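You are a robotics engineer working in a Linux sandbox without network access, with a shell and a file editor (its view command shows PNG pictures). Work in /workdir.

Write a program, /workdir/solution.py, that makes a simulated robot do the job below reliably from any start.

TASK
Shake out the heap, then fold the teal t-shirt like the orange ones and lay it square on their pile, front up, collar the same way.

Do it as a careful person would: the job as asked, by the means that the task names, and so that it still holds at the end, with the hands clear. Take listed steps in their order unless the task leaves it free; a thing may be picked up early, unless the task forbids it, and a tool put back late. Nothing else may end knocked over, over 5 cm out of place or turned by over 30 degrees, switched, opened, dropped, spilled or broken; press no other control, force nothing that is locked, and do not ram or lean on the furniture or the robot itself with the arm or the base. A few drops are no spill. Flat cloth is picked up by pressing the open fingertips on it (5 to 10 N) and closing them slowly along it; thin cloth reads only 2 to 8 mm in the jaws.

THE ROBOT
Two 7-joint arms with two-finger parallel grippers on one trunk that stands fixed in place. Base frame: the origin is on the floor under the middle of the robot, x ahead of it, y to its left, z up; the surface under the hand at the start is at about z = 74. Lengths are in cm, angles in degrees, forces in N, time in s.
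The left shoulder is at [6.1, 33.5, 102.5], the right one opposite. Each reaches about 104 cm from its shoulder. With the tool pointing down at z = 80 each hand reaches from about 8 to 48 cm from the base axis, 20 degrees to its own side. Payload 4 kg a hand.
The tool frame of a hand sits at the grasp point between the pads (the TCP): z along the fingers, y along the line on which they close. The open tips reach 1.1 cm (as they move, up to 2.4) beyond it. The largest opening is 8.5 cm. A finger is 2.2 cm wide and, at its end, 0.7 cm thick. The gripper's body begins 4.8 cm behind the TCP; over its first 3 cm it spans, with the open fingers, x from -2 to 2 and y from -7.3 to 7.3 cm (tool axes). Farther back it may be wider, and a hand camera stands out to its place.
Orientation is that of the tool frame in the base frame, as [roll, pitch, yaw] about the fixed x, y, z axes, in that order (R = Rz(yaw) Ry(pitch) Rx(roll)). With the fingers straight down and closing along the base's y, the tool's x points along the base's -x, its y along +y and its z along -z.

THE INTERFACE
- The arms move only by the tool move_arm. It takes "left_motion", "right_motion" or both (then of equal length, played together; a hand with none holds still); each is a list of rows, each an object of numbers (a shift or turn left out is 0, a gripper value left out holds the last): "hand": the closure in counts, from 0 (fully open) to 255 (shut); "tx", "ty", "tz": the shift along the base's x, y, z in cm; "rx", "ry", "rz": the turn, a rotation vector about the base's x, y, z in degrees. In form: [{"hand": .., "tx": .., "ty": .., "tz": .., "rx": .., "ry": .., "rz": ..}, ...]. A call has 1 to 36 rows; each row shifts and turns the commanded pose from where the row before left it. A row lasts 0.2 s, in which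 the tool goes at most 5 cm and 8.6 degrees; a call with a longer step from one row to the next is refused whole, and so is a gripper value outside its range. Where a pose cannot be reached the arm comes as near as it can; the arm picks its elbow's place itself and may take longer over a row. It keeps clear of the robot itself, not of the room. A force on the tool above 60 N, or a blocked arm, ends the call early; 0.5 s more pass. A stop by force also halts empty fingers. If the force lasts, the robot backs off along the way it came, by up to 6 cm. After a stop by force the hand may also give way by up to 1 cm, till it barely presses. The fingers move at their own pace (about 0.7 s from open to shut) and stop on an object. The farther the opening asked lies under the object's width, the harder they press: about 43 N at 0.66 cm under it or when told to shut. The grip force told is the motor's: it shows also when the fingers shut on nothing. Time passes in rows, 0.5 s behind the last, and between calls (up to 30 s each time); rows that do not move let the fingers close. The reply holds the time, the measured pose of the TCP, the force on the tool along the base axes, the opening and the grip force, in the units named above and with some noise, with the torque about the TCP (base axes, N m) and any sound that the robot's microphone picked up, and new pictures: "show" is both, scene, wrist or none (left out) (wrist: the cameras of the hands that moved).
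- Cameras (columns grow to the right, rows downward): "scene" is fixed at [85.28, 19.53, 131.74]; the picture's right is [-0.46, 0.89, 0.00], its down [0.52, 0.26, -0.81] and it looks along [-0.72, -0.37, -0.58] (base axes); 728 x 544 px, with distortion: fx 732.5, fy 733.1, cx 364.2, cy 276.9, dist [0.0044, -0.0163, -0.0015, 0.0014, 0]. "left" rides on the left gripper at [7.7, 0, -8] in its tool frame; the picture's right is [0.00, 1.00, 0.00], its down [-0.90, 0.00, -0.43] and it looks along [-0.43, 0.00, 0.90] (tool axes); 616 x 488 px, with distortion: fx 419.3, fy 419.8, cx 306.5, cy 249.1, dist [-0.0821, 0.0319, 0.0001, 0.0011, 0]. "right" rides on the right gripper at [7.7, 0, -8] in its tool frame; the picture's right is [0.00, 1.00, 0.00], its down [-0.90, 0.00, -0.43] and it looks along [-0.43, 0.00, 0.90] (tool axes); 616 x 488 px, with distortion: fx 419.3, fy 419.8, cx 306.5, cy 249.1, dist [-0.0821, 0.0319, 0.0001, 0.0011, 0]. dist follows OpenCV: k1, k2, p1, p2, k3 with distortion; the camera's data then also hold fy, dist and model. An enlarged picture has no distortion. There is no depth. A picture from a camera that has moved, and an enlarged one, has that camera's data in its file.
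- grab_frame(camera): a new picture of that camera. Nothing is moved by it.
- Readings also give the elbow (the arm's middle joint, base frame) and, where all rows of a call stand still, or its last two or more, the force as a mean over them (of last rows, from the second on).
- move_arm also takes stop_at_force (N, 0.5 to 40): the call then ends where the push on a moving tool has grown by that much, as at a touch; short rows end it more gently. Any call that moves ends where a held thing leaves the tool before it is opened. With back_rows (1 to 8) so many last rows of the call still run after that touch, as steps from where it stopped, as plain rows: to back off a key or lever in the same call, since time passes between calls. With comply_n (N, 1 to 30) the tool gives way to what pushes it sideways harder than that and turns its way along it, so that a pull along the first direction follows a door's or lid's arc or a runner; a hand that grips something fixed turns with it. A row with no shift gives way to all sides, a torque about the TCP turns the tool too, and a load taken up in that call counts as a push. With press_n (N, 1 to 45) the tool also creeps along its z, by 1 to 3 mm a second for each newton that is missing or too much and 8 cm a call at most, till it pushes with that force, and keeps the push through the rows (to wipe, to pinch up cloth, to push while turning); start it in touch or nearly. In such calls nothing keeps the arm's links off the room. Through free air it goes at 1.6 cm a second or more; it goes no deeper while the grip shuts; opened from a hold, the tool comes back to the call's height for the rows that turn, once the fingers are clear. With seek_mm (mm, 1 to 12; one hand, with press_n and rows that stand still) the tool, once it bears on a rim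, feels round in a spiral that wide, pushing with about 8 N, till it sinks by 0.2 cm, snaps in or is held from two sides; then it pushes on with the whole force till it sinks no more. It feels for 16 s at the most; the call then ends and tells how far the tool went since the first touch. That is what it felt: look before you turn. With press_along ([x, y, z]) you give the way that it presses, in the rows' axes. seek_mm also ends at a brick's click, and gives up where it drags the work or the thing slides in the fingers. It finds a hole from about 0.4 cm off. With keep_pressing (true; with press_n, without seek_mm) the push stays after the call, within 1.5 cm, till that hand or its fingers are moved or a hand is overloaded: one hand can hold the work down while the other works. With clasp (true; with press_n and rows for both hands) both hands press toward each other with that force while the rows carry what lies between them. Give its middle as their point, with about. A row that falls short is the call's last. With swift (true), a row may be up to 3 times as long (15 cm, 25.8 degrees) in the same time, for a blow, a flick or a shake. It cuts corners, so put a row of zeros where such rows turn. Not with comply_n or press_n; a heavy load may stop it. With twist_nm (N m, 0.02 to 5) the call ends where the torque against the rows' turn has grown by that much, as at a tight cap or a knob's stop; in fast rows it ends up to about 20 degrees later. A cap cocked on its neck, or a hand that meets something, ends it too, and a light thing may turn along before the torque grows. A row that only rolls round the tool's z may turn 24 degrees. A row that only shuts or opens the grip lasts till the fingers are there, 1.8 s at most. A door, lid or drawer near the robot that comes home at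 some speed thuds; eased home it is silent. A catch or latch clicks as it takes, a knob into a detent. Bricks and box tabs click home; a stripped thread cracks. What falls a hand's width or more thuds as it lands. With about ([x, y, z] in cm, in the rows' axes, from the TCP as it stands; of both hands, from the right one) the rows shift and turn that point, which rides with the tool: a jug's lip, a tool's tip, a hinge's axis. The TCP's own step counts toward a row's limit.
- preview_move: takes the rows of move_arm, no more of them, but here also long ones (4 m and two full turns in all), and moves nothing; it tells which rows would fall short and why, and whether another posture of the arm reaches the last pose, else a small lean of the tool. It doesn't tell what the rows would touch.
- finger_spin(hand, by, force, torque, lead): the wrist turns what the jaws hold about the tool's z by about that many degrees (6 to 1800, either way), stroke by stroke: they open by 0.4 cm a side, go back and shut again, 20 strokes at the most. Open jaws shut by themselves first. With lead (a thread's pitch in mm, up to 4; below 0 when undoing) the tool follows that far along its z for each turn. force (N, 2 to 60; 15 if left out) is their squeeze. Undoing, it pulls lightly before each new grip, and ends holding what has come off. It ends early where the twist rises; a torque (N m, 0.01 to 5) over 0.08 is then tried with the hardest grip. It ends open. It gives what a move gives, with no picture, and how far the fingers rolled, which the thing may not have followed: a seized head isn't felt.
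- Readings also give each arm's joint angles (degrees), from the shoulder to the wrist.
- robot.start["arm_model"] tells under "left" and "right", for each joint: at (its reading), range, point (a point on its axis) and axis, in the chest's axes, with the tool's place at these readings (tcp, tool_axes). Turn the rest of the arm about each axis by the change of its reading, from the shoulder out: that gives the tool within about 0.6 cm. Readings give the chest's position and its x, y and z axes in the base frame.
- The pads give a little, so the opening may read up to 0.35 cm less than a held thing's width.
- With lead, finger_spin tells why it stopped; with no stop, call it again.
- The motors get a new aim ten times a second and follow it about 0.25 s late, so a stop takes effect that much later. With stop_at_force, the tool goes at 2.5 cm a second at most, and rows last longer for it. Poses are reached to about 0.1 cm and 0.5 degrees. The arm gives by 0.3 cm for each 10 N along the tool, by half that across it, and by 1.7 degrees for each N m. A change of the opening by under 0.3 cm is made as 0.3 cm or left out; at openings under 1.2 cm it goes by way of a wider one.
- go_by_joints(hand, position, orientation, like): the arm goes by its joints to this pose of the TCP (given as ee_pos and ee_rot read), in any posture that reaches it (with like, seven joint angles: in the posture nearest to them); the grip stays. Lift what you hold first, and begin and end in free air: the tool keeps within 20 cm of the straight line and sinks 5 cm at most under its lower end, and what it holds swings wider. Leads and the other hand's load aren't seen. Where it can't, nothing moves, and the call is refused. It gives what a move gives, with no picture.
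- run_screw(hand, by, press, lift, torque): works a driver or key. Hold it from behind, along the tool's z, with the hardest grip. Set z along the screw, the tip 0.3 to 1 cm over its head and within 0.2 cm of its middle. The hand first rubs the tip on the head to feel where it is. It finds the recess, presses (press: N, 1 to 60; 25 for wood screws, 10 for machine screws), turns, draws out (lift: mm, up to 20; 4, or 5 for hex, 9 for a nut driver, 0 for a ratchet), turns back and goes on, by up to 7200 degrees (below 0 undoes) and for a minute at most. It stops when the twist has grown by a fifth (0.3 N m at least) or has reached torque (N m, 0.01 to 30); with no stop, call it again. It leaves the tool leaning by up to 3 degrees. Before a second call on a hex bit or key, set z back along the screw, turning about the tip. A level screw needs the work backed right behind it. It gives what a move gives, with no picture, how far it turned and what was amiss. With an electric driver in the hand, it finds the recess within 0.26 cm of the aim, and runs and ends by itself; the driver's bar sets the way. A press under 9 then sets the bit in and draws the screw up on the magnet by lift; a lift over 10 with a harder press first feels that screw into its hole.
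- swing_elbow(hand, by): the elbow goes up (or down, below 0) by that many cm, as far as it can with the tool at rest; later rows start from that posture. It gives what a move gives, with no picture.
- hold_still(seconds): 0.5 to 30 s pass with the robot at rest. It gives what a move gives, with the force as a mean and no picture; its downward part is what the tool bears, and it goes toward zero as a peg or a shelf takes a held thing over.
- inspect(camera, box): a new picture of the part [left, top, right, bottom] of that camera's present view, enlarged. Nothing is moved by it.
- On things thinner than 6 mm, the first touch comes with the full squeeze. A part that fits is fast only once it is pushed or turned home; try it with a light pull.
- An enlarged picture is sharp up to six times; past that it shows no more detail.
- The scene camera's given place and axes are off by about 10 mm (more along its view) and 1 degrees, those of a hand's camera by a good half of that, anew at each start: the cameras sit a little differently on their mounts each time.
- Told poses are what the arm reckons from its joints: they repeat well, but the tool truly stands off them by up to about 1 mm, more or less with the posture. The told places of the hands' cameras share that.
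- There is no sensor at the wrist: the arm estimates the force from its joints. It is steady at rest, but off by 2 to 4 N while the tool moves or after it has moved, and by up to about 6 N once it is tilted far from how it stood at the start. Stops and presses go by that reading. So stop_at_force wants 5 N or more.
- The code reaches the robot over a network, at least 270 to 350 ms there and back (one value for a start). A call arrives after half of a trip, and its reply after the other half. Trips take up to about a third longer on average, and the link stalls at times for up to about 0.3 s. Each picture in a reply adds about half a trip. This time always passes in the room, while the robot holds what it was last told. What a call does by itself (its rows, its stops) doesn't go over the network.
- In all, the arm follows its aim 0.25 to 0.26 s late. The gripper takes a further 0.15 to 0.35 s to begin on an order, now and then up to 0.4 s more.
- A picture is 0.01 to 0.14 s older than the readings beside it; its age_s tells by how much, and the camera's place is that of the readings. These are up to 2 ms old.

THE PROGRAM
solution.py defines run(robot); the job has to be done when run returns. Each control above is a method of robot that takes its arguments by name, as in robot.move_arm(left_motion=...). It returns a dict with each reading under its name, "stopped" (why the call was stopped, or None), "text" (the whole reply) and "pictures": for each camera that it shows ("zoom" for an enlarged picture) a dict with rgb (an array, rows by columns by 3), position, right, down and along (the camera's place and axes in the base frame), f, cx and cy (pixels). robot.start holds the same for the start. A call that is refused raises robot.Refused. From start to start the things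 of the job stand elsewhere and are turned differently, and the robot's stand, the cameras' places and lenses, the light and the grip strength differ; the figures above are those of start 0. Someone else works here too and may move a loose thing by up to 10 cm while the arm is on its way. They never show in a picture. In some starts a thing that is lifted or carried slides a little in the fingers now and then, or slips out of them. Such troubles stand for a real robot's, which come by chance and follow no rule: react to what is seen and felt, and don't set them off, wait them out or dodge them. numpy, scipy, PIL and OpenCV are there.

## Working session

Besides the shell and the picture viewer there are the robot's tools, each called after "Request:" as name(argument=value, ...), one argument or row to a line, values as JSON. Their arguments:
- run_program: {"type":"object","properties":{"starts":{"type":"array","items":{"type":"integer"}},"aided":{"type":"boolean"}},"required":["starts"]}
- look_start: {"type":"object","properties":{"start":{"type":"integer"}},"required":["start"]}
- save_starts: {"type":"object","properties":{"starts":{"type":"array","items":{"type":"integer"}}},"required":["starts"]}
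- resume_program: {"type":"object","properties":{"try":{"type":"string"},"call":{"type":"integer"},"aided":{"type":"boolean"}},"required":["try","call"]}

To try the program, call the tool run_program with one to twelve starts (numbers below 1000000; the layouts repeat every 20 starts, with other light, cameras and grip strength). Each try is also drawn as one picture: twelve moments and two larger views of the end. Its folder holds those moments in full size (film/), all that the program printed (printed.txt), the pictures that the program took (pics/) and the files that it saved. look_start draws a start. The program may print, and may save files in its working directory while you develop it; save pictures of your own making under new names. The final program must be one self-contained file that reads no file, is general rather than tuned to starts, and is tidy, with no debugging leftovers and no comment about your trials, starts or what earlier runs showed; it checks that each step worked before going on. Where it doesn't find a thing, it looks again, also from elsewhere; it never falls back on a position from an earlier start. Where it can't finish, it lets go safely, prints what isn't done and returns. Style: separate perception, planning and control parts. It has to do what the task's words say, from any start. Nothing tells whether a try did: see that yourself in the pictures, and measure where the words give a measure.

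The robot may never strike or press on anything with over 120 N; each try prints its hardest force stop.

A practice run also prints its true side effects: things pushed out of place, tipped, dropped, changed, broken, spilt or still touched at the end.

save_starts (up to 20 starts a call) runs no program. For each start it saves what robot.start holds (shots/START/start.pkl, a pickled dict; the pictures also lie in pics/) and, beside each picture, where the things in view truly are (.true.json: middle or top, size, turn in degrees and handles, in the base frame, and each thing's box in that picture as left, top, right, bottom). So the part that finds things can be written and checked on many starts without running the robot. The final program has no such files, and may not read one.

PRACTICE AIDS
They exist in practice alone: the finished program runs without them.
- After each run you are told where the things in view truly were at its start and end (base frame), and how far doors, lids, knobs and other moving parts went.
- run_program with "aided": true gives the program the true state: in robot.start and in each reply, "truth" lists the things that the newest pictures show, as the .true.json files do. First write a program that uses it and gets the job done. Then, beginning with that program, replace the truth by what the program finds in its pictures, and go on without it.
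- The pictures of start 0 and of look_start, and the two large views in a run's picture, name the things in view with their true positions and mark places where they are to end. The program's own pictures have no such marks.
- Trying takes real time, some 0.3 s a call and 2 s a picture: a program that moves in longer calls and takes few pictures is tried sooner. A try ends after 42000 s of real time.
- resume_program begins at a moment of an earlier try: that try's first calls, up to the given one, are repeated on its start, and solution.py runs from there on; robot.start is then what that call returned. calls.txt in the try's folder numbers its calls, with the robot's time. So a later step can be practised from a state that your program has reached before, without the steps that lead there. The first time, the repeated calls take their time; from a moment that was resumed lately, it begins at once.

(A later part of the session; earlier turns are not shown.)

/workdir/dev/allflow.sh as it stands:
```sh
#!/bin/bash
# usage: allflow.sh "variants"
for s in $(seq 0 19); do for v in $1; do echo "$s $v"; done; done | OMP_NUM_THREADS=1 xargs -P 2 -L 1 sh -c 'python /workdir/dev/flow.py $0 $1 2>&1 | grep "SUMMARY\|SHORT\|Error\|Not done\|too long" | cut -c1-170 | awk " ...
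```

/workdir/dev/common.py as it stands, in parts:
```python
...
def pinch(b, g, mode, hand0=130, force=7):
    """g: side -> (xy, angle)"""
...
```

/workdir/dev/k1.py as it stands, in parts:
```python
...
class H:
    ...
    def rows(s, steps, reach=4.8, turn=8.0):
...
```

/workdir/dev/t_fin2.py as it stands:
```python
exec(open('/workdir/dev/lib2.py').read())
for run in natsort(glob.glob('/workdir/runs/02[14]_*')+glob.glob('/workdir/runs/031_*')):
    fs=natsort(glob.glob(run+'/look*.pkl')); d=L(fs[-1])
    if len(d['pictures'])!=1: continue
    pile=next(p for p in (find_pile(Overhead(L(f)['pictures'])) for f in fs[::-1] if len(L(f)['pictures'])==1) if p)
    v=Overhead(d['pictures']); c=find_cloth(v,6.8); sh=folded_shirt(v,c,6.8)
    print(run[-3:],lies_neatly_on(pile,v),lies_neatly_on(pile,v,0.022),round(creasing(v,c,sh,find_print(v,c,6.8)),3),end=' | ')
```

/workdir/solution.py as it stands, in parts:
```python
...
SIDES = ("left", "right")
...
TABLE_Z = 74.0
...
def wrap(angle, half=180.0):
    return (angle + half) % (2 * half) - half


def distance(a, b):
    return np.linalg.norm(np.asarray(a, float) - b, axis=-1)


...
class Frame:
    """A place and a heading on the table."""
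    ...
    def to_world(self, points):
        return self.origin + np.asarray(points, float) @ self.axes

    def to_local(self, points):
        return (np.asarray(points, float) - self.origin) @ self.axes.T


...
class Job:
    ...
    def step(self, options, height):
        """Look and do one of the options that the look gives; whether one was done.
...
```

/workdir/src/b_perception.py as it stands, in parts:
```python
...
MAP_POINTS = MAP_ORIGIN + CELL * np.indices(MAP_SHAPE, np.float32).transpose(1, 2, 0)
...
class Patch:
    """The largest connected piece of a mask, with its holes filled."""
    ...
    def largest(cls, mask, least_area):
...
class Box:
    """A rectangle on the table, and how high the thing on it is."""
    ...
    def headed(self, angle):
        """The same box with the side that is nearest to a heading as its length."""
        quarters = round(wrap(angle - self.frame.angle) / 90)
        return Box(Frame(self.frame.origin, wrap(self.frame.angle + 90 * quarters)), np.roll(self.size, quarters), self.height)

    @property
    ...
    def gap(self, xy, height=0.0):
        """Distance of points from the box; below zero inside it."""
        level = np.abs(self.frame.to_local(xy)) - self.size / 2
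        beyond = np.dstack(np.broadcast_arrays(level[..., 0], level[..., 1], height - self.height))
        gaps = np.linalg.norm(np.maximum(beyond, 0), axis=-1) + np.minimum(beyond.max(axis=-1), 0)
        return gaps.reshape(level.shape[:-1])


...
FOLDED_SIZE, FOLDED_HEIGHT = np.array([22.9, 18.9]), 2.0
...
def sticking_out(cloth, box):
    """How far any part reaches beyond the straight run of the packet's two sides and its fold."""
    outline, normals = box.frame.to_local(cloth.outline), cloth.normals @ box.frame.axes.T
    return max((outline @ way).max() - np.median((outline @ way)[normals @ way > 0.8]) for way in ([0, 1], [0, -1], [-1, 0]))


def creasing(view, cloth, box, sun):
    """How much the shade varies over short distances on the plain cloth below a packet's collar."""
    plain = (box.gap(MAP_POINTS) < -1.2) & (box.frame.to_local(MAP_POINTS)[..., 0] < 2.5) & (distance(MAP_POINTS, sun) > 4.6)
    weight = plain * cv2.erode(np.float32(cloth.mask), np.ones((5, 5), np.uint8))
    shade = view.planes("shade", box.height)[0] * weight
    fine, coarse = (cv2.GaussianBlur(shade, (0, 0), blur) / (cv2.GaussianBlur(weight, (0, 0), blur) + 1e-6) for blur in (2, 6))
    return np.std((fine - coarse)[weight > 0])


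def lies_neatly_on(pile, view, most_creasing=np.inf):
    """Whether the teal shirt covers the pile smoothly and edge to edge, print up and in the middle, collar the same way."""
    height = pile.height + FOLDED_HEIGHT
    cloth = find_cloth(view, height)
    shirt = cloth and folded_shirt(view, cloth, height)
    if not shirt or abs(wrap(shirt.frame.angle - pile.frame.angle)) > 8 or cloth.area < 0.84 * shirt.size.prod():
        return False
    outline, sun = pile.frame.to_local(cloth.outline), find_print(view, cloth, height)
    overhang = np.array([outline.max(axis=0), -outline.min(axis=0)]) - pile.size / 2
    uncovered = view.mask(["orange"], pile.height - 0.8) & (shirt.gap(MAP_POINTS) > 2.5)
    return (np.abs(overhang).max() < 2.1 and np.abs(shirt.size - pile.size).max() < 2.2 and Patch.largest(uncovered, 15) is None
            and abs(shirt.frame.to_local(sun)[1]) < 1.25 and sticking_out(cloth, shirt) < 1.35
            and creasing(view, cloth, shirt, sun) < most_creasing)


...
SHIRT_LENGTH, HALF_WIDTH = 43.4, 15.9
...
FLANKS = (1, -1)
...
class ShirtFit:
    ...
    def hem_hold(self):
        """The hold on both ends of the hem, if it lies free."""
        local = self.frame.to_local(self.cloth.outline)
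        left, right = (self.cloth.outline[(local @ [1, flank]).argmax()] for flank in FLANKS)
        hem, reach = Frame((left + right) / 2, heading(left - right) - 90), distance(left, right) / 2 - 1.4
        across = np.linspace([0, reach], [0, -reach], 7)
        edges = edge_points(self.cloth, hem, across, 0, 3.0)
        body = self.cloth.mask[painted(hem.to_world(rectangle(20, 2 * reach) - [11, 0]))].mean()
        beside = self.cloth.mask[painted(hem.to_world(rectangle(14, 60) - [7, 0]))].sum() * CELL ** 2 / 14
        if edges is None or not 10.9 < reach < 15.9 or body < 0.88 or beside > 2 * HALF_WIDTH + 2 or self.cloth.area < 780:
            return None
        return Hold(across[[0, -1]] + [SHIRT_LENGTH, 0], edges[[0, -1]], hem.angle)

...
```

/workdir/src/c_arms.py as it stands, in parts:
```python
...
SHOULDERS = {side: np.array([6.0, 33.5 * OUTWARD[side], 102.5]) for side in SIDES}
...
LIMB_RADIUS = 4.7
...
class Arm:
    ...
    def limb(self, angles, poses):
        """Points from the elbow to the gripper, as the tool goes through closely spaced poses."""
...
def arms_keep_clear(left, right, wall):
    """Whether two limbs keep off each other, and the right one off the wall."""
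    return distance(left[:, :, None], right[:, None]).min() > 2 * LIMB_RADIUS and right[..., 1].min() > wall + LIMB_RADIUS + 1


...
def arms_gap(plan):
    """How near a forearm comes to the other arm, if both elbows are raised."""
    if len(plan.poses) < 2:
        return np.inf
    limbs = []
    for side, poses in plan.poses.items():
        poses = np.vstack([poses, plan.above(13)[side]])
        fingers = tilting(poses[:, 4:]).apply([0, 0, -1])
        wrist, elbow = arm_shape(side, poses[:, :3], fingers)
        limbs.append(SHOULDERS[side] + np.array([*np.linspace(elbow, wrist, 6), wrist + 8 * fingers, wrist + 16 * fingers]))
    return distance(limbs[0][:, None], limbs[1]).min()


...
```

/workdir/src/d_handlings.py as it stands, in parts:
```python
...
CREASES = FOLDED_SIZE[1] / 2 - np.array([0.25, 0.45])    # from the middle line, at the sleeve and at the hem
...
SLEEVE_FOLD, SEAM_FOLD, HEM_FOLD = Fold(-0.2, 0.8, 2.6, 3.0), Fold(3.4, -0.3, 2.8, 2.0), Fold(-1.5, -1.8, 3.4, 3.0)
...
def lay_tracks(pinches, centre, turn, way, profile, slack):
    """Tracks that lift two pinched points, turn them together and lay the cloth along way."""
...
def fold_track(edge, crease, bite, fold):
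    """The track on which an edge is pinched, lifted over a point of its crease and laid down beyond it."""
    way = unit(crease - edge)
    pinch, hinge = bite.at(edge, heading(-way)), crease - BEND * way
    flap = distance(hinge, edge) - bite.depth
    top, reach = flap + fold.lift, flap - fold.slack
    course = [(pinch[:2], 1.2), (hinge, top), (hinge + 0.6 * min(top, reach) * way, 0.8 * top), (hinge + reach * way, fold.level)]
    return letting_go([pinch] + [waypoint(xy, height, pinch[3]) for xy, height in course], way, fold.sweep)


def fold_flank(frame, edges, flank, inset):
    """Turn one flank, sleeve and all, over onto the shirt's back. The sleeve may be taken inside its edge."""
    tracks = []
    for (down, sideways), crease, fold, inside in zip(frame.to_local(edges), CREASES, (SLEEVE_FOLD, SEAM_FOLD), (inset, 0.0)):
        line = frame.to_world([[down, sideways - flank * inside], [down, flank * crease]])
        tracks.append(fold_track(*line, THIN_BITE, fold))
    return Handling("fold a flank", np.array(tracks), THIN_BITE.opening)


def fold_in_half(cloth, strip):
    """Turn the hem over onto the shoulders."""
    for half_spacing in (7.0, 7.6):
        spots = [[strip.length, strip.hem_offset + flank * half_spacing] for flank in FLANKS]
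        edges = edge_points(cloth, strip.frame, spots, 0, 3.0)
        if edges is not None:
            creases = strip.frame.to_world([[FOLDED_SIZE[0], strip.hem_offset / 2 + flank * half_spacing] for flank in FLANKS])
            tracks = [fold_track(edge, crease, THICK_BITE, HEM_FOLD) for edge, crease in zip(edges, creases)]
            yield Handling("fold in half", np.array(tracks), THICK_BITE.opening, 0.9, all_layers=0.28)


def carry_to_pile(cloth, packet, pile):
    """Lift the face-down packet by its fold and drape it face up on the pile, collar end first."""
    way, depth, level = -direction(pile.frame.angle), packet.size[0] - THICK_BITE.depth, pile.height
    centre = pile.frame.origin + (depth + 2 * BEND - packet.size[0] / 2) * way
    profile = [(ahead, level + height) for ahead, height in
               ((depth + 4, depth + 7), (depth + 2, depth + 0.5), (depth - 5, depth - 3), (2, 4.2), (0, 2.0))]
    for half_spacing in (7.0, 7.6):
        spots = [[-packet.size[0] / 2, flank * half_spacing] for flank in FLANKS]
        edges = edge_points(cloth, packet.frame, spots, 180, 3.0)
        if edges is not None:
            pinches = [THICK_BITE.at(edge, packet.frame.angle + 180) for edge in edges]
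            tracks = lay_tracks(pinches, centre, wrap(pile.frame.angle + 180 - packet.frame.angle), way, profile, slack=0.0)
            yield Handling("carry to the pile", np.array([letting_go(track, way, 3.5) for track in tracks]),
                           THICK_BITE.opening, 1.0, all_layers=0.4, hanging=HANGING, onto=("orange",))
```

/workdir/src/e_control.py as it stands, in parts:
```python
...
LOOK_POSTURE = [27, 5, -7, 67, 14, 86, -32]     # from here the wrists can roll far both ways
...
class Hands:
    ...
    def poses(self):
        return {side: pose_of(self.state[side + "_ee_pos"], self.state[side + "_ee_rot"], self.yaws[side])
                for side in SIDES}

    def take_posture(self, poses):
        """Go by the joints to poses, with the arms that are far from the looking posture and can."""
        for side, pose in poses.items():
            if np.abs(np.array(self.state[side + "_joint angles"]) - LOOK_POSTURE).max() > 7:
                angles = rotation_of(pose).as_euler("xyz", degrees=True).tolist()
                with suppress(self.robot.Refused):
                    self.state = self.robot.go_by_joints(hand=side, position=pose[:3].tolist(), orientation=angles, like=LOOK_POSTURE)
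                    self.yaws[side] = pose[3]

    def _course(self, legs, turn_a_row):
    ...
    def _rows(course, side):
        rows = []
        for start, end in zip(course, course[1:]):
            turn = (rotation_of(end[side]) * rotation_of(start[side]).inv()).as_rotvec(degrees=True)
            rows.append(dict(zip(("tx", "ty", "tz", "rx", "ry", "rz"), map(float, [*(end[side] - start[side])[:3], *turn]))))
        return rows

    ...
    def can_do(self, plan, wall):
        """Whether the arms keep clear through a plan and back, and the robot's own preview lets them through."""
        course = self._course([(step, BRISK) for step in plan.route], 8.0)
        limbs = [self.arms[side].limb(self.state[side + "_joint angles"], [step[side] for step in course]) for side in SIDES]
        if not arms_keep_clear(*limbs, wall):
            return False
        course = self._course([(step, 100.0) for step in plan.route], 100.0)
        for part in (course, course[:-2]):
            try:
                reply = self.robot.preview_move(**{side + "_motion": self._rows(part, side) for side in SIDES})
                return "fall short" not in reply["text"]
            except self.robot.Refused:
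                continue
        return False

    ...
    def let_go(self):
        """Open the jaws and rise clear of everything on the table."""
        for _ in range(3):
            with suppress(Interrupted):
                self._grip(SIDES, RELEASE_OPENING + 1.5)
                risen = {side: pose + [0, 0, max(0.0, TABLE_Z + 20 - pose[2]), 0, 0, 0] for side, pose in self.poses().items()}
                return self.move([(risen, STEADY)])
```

```bash
cd /workdir && python - <<'EOF'
def sub(f,pairs):
    s=open(f).read()
    for a,b in pairs:
        assert s.count(a)==1,(f,a)
        s=s.replace(a,b)
    open(f,'w').write(s)
sub('src/b_perception.py',[
("        return Box(Frame(self.frame.origin, wrap(self.frame.angle + 90 * quarters)), np.roll(self.size, quarters), self.height)\n",
 "        frame = Frame(self.frame.origin, wrap(self.frame.angle + 90 * quarters))\n        return Box(frame, np.roll(self.size, quarters), self.height)\n"),
("    return max((outline @ way).max() - np.median((outline @ way)[normals @ way > 0.8]) for way in ([0, 1], [0, -1], [-1, 0]))\n",
 "    return max((outline @ way).max() - np.median((outline @ way)[normals @ way > 0.8])\n               for way in ([0, 1], [0, -1], [-1, 0]))\n"),
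("    plain = (box.gap(MAP_POINTS) < -1.2) & (box.frame.to_local(MAP_POINTS)[..., 0] < 2.5) & (distance(MAP_POINTS, sun) > 4.6)\n",
 "    below_collar = box.frame.to_local(MAP_POINTS)[..., 0] < 2.5\n    plain = below_collar & (box.gap(MAP_POINTS) < -1.2) & (distance(MAP_POINTS, sun) > 4.6)\n"),
("    fine, coarse = (cv2.GaussianBlur(shade, (0, 0), blur) / (cv2.GaussianBlur(weight, (0, 0), blur) + 1e-6) for blur in (2, 6))\n",
 "    fine, coarse = (cv2.GaussianBlur(shade, (0, 0), blur) / (cv2.GaussianBlur(weight, (0, 0), blur) + 1e-6)\n                    for blur in (2, 6))\n"),
('"""Whether the teal shirt covers the pile smoothly and edge to edge, print up and in the middle, collar the same way."""',
 '"""Whether the teal shirt covers the pile smoothly and edge to edge, print up and centred, collar the same way."""'),
("""    return (np.abs(overhang).max() < 2.1 and np.abs(shirt.size - pile.size).max() < 2.2 and Patch.largest(uncovered, 15) is None
            and abs(shirt.frame.to_local(sun)[1]) < 1.25 and sticking_out(cloth, shirt) < 1.35
            and creasing(view, cloth, shirt, sun) < most_creasing)
""","""    return (np.abs(overhang).max() < 2.1 and np.abs(shirt.size - pile.size).max() < 2.2
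            and Patch.largest(uncovered, 15) is None and abs(shirt.frame.to_local(sun)[1]) < 1.25
            and sticking_out(cloth, shirt) < 1.35 and creasing(view, cloth, shirt, sun) < most_creasing)
"""),
("        if edges is None or not 10.9 < reach < 15.9 or body < 0.88 or beside > 2 * HALF_WIDTH + 2 or self.cloth.area < 780:\n",
 "        like_the_body = 10.9 < reach < 15.9 and body >= 0.88 and beside <= 2 * HALF_WIDTH + 2\n        if edges is None or not like_the_body or self.cloth.area < 780:\n"),
])
sub('src/c_arms.py',[
("    return distance(left[:, :, None], right[:, None]).min() > 2 * LIMB_RADIUS and right[..., 1].min() > wall + LIMB_RADIUS + 1\n",
 "    gap = distance(left[:, :, None], right[:, None]).min()\n    return gap > 2 * LIMB_RADIUS and right[..., 1].min() > wall + LIMB_RADIUS + 1\n"),
("        limbs.append(SHOULDERS[side] + np.array([*np.linspace(elbow, wrist, 6), wrist + 8 * fingers, wrist + 16 * fingers]))\n",
 "        points = [*np.linspace(elbow, wrist, 6), wrist + 8 * fingers, wrist + 16 * fingers]\n        limbs.append(SHOULDERS[side] + np.array(points))\n"),
])
sub('src/d_handlings.py',[
("    course = [(pinch[:2], 1.2), (hinge, top), (hinge + 0.6 * min(top, reach) * way, 0.8 * top), (hinge + reach * way, fold.level)]\n",
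 "    course = [(pinch[:2], 1.2), (hinge, top), (hinge + 0.6 * min(top, reach) * way, 0.8 * top),\n              (hinge + reach * way, fold.level)]\n"),
("""    tracks = []
    for (down, sideways), crease, fold, inside in zip(frame.to_local(edges), CREASES, (SLEEVE_FOLD, SEAM_FOLD), (inset, 0.0)):
""","""    tracks, folds = [], (SLEEVE_FOLD, SEAM_FOLD)
    for (down, sideways), crease, fold, inside in zip(frame.to_local(edges), CREASES, folds, (inset, 0.0)):
"""),
("            creases = strip.frame.to_world([[FOLDED_SIZE[0], strip.hem_offset / 2 + flank * half_spacing] for flank in FLANKS])\n",
 "            creases = strip.frame.to_world([[FOLDED_SIZE[0], strip.hem_offset / 2 + flank * half_spacing]\n                                            for flank in FLANKS])\n"),
("            tracks = lay_tracks(pinches, centre, wrap(pile.frame.angle + 180 - packet.frame.angle), way, profile, slack=0.0)\n",
 "            turn = wrap(pile.frame.angle + 180 - packet.frame.angle)\n            tracks = lay_tracks(pinches, centre, turn, way, profile, slack=0.0)\n"),
])
sub('src/e_control.py',[
("position=pose[:3].tolist(), orientation=angles, like=LOOK_POSTURE)\n","position=pose[:3].tolist(), orientation=angles,\n                                                         like=LOOK_POSTURE)\n"),
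("""            rows.append(dict(zip(("tx", "ty", "tz", "rx", "ry", "rz"), map(float, [*(end[side] - start[side])[:3], *turn]))))
""","""            shift = (end[side] - start[side])[:3]
            rows.append(dict(zip(("tx", "ty", "tz", "rx", "ry", "rz"), map(float, [*shift, *turn]))))
"""),
("""        limbs = [self.arms[side].limb(self.state[side + "_joint angles"], [step[side] for step in course]) for side in SIDES]
""","""        limbs = [self.arms[side].limb(self.state[side + "_joint angles"], [step[side] for step in course])
                 for side in SIDES]
"""),
("""                risen = {side: pose + [0, 0, max(0.0, TABLE_Z + 20 - pose[2]), 0, 0, 0] for side, pose in self.poses().items()}
""","""                risen = {side: pose + [0, 0, max(0.0, TABLE_Z + 20 - pose[2]), 0, 0, 0]
                         for side, pose in self.poses().items()}
"""),
])
EOF
dev/build.sh; python dev/t_fin2.py; echo; dev/allflow.sh "0" | cut -c1-130; md5sum solution.py; cp solution.py dev/final_v1.py
```

```text
1523 solution.py
106 False False 0.008 | 110 True True 0.009 | 111 True True 0.02 | 112 True True 0.012 | 114 True True 0.017 | 100 True False 0.024 | 101 True True 0.01 | 109 True False 0.03 | 115 True True 0.013 | 116 True True 0.018 | 117 True True 0.011 | 119 True True 0.013 | 201 True True 0.01 | 202 True True 0.012 | 203 True True 0.012 | 204 True True 0.008 | 205 True True 0.016 | 207 True True 0.014 | 213 True False 0.027 | 218 True True 0.014 | 
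SUMMARY 0 0 ['out', 'stretch', 'open@87 A13', 'open@11', 'flank', 'flank', 'half', 'pile']
SUMMARY 1 0 ['out', 'stretch', 'open@102', 'open@18', 'flank', 'flank', 'half', 'pile']
SUMMARY 2 0 ['out', 'stretch', 'open@88 A10', 'open@-3', 'flank', 'flank', 'half', 'pile']
SUMMARY 3 0 ['out', 'stretch', 'open@98', 'open@18', 'flank', 'flank', 'half', 'pile']
SUMMARY 4 0 ['out', 'stretch', 'open@93 A11', 'open@7', 'flank', 'flank', 'half', 'pile']
SUMMARY 5 0 ['out', 'stretch', 'open@100', 'open@1', 'flank', 'flank', 'half', 'pile']
SUMMARY 6 0 ['out', 'stretch', 'open@97', 'open@20', 'flank', 'flank', 'half', 'pile']
SUMMARY 7 0 ['out', 'stretch', 'open@99', 'open@-0', 'flank', 'flank', 'half', 'pile']
SUMMARY 8 0 ['out', 'stretch', 'open@87 A12', 'open@-2', 'flank', 'flank', 'half', 'pile']
SUMMARY 9 0 ['out', 'stretch', 'open@100', 'open@-2', 'flank', 'flank', 'half', 'pile']
SUMMARY 10 0 ['out', 'stretch', 'open@89', 'open@1', 'flank', 'flank', 'half', 'pile']
SUMMARY 11 0 ['out', 'stretch', 'open@91 A13', 'open@2', 'flank', 'flank', 'half', 'pile']
SUMMARY 13 0 ['out', 'stretch', 'open@99', 'open@20 A12', 'flank', 'flank', 'half', 'pile']
SUMMARY 12 0 ['out', 'stretch', 'open@98', 'open@13', 'flank', 'flank A12', 'half', 'pile']
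SUMMARY 15 0 ['out', 'stretch', 'open@92 A11', 'open@21', 'flank', 'flank', 'half', 'pile']
SUMMARY 14 0 ['out', 'stretch', 'open@91 A12', 'open@8', 'flank', 'flank', 'half', 'pile']
SUMMARY 16 0 ['out', 'stretch', 'open@99', 'open@15', 'flank', 'flank', 'half', 'pile']
SUMMARY 17 0 ['out', 'stretch', 'open@92 A12', 'open@11', 'flank', 'flank A12', 'half', 'pile']
SUMMARY 18 0 ['out', 'stretch', 'open@100', 'open@-4', 'flank', 'flank', 'half', 'pile']
SUMMARY 19 0 ['out', 'stretch', 'open@93 A11', 'open@3', 'flank', 'flank', 'half', 'pile']
7650eefafdf0ae374b41e6967ce50118  solution.py
```

Request:
run_program(
  starts=[2000,2001,2002,2003,2004,2005,2006,2007,2008,2009],
)

```text
start 2000: the program ran to its end; ended at 493 s after 152 calls; force stops 0; side effects: none; picture: runs/032_start2000/film.png
truly, at the start (base frame, cm): teal t-shirt middle [48.5, -6.3, 77.4], its own corners (two of the hem, then the upper outer ends) [[47.8, -10.7, 74.1], [45.8, -5.7, 74.2], [47.6, 5.3, 74.1], [54.3, -10.3, 74.1]], the middle of its top edge [48.6, -3.4, 79.7], 18% lying open; laundry tub middle [66.0, -35.8, 78.2], turned -74.0 degrees; folded orange t-shirt middle [43.3, 32.3, 78.0], turned -98.0 degrees; folded orange t-shirt middle [43.9, 32.9, 75.9], turned -101.0 degrees; laundry board middle [43.8, 32.7, 74.4], turned -99.0 degrees
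truly, at the end (base frame, cm): teal t-shirt middle [42.0, 33.6, 80.4], its own corners (two of the hem, then the upper outer ends) [[50.2, 37.0, 80.2], [48.2, 25.6, 79.2], [44.5, 30.2, 79.9], [43.9, 37.9, 80.6]], the middle of its top edge [53.3, 33.1, 79.2], 28% lying open; folded orange t-shirt middle [43.2, 32.3, 78.0], turned -98.0 degrees; folded orange t-shirt middle [43.9, 32.9, 75.9], turned -101.0 degrees; laundry board middle [43.8, 32.7, 74.4], turned -99.0 degrees

start 2001: the program ran to its end; ended at 389 s after 116 calls; force stops 0; side effects: none; picture: runs/032_start2001/film.png
truly, at the start (base frame, cm): teal t-shirt middle [43.5, 1.3, 77.4], its own corners (two of the hem, then the upper outer ends) [[44.2, 5.7, 74.1], [46.2, 0.7, 74.2], [44.5, -10.2, 74.1], [37.7, 5.3, 74.1]], the middle of its top edge [43.4, -1.6, 79.7], 19% lying open; laundry tub middle [56.7, -35.9, 78.2], turned -88.0 degrees; folded orange t-shirt middle [36.2, 37.2, 78.0], turned -85.0 degrees; folded orange t-shirt middle [36.7, 37.8, 75.9], turned -88.0 degrees; laundry board middle [36.7, 37.7, 74.4], turned -87.0 degrees
truly, at the end (base frame, cm): teal t-shirt middle [34.7, 37.3, 80.4], its own corners (two of the hem, then the upper outer ends) [[42.4, 42.8, 80.8], [44.9, 34.6, 79.6], [36.3, 35.2, 79.9], [34.4, 41.9, 81.0]], the middle of its top edge [45.9, 37.6, 79.2], 27% lying open; folded orange t-shirt middle [36.2, 37.1, 78.0], turned -85.0 degrees; folded orange t-shirt middle [36.7, 37.8, 75.9], turned -88.0 degrees; laundry board middle [36.7, 37.6, 74.4], turned -87.0 degrees

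start 2002: the program ran to its end; ended at 591 s after 183 calls; force stops 0; side effects: none; picture: runs/032_start2002/film.png
truly, at the start (base frame, cm): teal t-shirt middle [53.8, -4.1, 77.2], its own corners (two of the hem, then the upper outer ends) [[45.9, -4.5, 74.1], [53.1, -3.7, 74.1], [58.7, -13.9, 74.1], [48.3, 3.6, 74.1]], the middle of its top edge [62.2, -6.3, 74.5], 21% lying open; folded orange t-shirt middle [51.0, 30.9, 78.0], turned -97.0 degrees; laundry tub middle [67.3, -38.4, 78.2], turned -91.0 degrees; folded orange t-shirt middle [51.6, 31.4, 75.9], turned -99.0 degrees; laundry board middle [51.5, 31.3, 74.4], turned -98.0 degrees
truly, at the end (base frame, cm): teal t-shirt middle [49.2, 31.4, 80.4], its own corners (two of the hem, then the upper outer ends) [[60.1, 34.2, 80.1], [57.1, 27.1, 79.7], [51.4, 26.0, 80.9], [51.7, 36.3, 80.0]], the middle of its top edge [60.6, 31.7, 79.4], 27% lying open; folded orange t-shirt middle [50.9, 30.9, 78.0], turned -97.0 degrees; folded orange t-shirt middle [51.6, 31.4, 75.9], turned -99.0 degrees; laundry board middle [51.5, 31.3, 74.4], turned -98.0 degrees

start 2003: the program ran to its end; ended at 923 s after 292 calls; force stops 0; side effects: none; picture: runs/032_start2003/film.png
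truly, at the start (base frame, cm): teal t-shirt middle [48.8, -4.1, 77.2], its own corners (two of the hem, then the upper outer ends) [[40.9, -4.5, 74.1], [48.1, -3.7, 74.1], [53.7, -13.9, 74.1], [43.3, 3.6, 74.1]], the middle of its top edge [57.2, -6.3, 74.5], 21% lying open; folded orange t-shirt middle [41.2, 30.6, 78.0], turned -93.0 degrees; folded orange t-shirt middle [41.8, 31.2, 75.9], turned -96.0 degrees; laundry tub middle [66.2, -37.6, 78.2], turned -68.0 degrees; laundry board middle [41.8, 31.0, 74.4], turned -95.0 degrees
truly, at the end (base frame, cm): teal t-shirt middle [39.6, 31.3, 80.4], its own corners (two of the hem, then the upper outer ends) [[49.5, 34.8, 80.1], [47.1, 26.5, 79.7], [41.1, 29.0, 80.4], [44.3, 33.9, 79.5]], the middle of its top edge [51.2, 29.9, 79.2], 27% lying open; folded orange t-shirt middle [41.1, 30.5, 78.0], turned -93.0 degrees; folded orange t-shirt middle [41.8, 31.2, 75.9], turned -96.0 degrees; laundry board middle [41.8, 31.0, 74.4], turned -95.0 degrees
shake out: stopped in row 3 (right hand): the arm was blocked; the commanded pose is now the measured one

start 2004: the program ran to its end; ended at 818 s after 252 calls; force stops 0; side effects: none; picture: runs/032_start2004/film.png
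truly, at the start (base frame, cm): teal t-shirt middle [48.5, -1.3, 77.4], its own corners (two of the hem, then the upper outer ends) [[47.8, -5.7, 74.1], [45.8, -0.7, 74.2], [47.6, 10.3, 74.1], [54.3, -5.3, 74.1]], the middle of its top edge [48.6, 1.6, 79.7], 18% lying open; folded orange t-shirt middle [45.9, 36.0, 78.0], turned -115.0 degrees; laundry tub middle [65.4, -33.8, 78.2], turned -100.0 degrees; folded orange t-shirt middle [46.7, 36.3, 75.9], turned -117.0 degrees; laundry board middle [46.6, 36.2, 74.4], turned -116.0 degrees
truly, at the end (base frame, cm): teal t-shirt middle [45.1, 35.7, 80.3], its own corners (two of the hem, then the upper outer ends) [[55.3, 37.6, 79.5], [50.0, 28.6, 80.2], [45.6, 29.2, 80.9], [49.4, 37.6, 80.4]], the middle of its top edge [55.3, 29.6, 79.1], 29% lying open; folded orange t-shirt middle [45.8, 35.9, 78.0], turned -115.0 degrees; folded orange t-shirt middle [46.6, 36.3, 75.9], turned -117.0 degrees; laundry board middle [46.6, 36.2, 74.4], turned -116.0 degrees

start 2005: the program ran to its end; ended at 1697 s after 521 calls; force stops 0; side effects: none; picture: runs/032_start2005/film.png
truly, at the start (base frame, cm): teal t-shirt middle [43.2, -0.9, 77.2], its own corners (two of the hem, then the upper outer ends) [[51.1, -0.5, 74.1], [43.9, -1.3, 74.1], [38.3, 8.9, 74.1], [48.7, -8.6, 74.1]], the middle of its top edge [34.8, 1.3, 74.5], 21% lying open; folded orange t-shirt middle [41.7, 37.3, 78.0], turned -71.0 degrees; folded orange t-shirt middle [42.1, 38.1, 75.9], turned -74.0 degrees; laundry board middle [42.1, 37.9, 74.4], turned -72.0 degrees; laundry tub middle [62.4, -35.2, 78.2], turned -78.0 degrees
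truly, at the end (base frame, cm): teal t-shirt middle [40.2, 37.5, 80.3], its own corners (two of the hem, then the upper outer ends) [[47.6, 47.2, 80.5], [49.9, 36.4, 81.1], [45.7, 32.8, 79.9], [42.8, 38.0, 80.4]], the middle of its top edge [50.5, 41.8, 79.6], 28% lying open; folded orange t-shirt middle [41.7, 37.4, 78.0], turned -71.0 degrees; folded orange t-shirt middle [42.1, 38.1, 75.9], turned -74.0 degrees; laundry board middle [42.1, 37.9, 74.4], turned -72.0 degrees

start 2006: the program ran to its end; ended at 309 s after 96 calls; force stops 0; side effects: none; picture: runs/032_start2006/film.png
truly, at the start (base frame, cm): teal t-shirt middle [43.5, -8.7, 77.4], its own corners (two of the hem, then the upper outer ends) [[44.2, -4.3, 74.1], [46.2, -9.3, 74.2], [44.5, -20.2, 74.1], [37.7, -4.7, 74.1]], the middle of its top edge [43.4, -11.6, 79.7], 19% lying open; folded orange t-shirt middle [35.9, 25.8, 78.0], turned -92.0 degrees; folded orange t-shirt middle [36.5, 26.4, 75.9], turned -95.0 degrees; laundry board middle [36.4, 26.3, 74.4], turned -94.0 degrees; laundry tub middle [57.0, -45.3, 78.2], turned -80.0 degrees
truly, at the end (base frame, cm): teal t-shirt middle [35.0, 25.9, 80.4], its own corners (two of the hem, then the upper outer ends) [[42.9, 30.5, 79.4], [43.0, 19.8, 80.4], [39.6, 22.3, 80.6], [37.4, 27.8, 79.9]], the middle of its top edge [46.4, 25.9, 79.2], 29% lying open; folded orange t-shirt middle [35.8, 25.9, 78.0], turned -92.0 degrees; folded orange t-shirt middle [36.4, 26.4, 75.9], turned -95.0 degrees; laundry board middle [36.4, 26.3, 74.4], turned -94.0 degrees

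start 2007: the program ran to its end; ended at 850 s after 262 calls; force stops 0; side effects: none; picture: runs/032_start2007/film.png
truly, at the start (base frame, cm): teal t-shirt middle [43.8, 0.9, 77.2], its own corners (two of the hem, then the upper outer ends) [[35.9, 0.5, 74.1], [43.1, 1.3, 74.1], [48.7, -8.9, 74.1], [38.3, 8.6, 74.1]], the middle of its top edge [52.2, -1.3, 74.5], 21% lying open; laundry tub middle [61.2, -33.3, 78.2], turned -96.0 degrees; folded orange t-shirt middle [36.0, 37.2, 78.0], turned -83.0 degrees; folded orange t-shirt middle [36.5, 37.9, 75.9], turned -85.0 degrees; laundry board middle [36.5, 37.7, 74.4], turned -84.0 degrees
truly, at the end (base frame, cm): teal t-shirt middle [34.8, 37.8, 80.4], its own corners (two of the hem, then the upper outer ends) [[43.6, 46.1, 79.5], [42.6, 33.2, 79.9], [37.3, 35.7, 79.6], [36.3, 44.3, 80.5]], the middle of its top edge [46.5, 39.3, 79.2], 29% lying open; folded orange t-shirt middle [36.0, 37.3, 78.0], turned -82.0 degrees; folded orange t-shirt middle [36.5, 38.0, 75.9], turned -85.0 degrees; laundry board middle [36.5, 37.7, 74.4], turned -84.0 degrees
stretch: a pinch caught nothing
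stretch: a pinch caught nothing

start 2008: the program ran to its end; ended at 456 s after 137 calls; force stops 0; side effects: none; picture: runs/032_start2008/film.png
truly, at the start (base frame, cm): teal t-shirt middle [48.2, -0.9, 77.2], its own corners (two of the hem, then the upper outer ends) [[56.1, -0.5, 74.1], [48.9, -1.3, 74.1], [43.3, 8.9, 74.1], [53.7, -8.6, 74.1]], the middle of its top edge [39.8, 1.3, 74.5], 21% lying open; folded orange t-shirt middle [47.0, 36.2, 78.0], turned -90.0 degrees; folded orange t-shirt middle [47.6, 36.8, 75.9], turned -93.0 degrees; laundry tub middle [61.4, -33.1, 78.2], turned -99.0 degrees; laundry board middle [47.5, 36.7, 74.4], turned -91.0 degrees
truly, at the end (base frame, cm): teal t-shirt middle [46.2, 36.0, 80.5], its own corners (two of the hem, then the upper outer ends) [[55.1, 39.7, 80.1], [52.8, 30.9, 80.4], [50.1, 36.0, 80.2], [47.8, 41.0, 81.0]], the middle of its top edge [57.6, 36.0, 79.2], 28% lying open; folded orange t-shirt middle [47.0, 36.2, 78.0], turned -90.0 degrees; folded orange t-shirt middle [47.5, 36.8, 75.9], turned -93.0 degrees; laundry board middle [47.5, 36.7, 74.4], turned -91.0 degrees

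start 2009: the program ran to its end; ended at 919 s after 287 calls; force stops 0; side effects: none; picture: runs/032_start2009/film.png
truly, at the start (base frame, cm): teal t-shirt middle [43.5, 1.3, 77.4], its own corners (two of the hem, then the upper outer ends) [[44.2, 5.7, 74.1], [46.2, 0.7, 74.2], [44.5, -10.2, 74.1], [37.7, 5.3, 74.1]], the middle of its top edge [43.4, -1.6, 79.7], 19% lying open; laundry tub middle [61.9, -32.2, 78.2], turned -91.0 degrees; folded orange t-shirt middle [43.4, 36.7, 78.0], turned -83.0 degrees; folded orange t-shirt middle [43.9, 37.3, 75.9], turned -86.0 degrees; laundry board middle [43.9, 37.2, 74.4], turned -85.0 degrees
truly, at the end (base frame, cm): teal t-shirt middle [41.3, 36.3, 80.2], its own corners (two of the hem, then the upper outer ends) [[49.2, 41.1, 79.9], [50.0, 30.8, 79.8], [45.6, 36.2, 80.1], [44.4, 41.7, 80.2]], the middle of its top edge [53.4, 36.3, 79.2], 30% lying open; folded orange t-shirt middle [43.3, 36.7, 78.0], turned -83.0 degrees; folded orange t-shirt middle [43.9, 37.3, 75.9], turned -86.0 degrees; laundry board middle [43.9, 37.2, 74.4], turned -85.0 degrees
```

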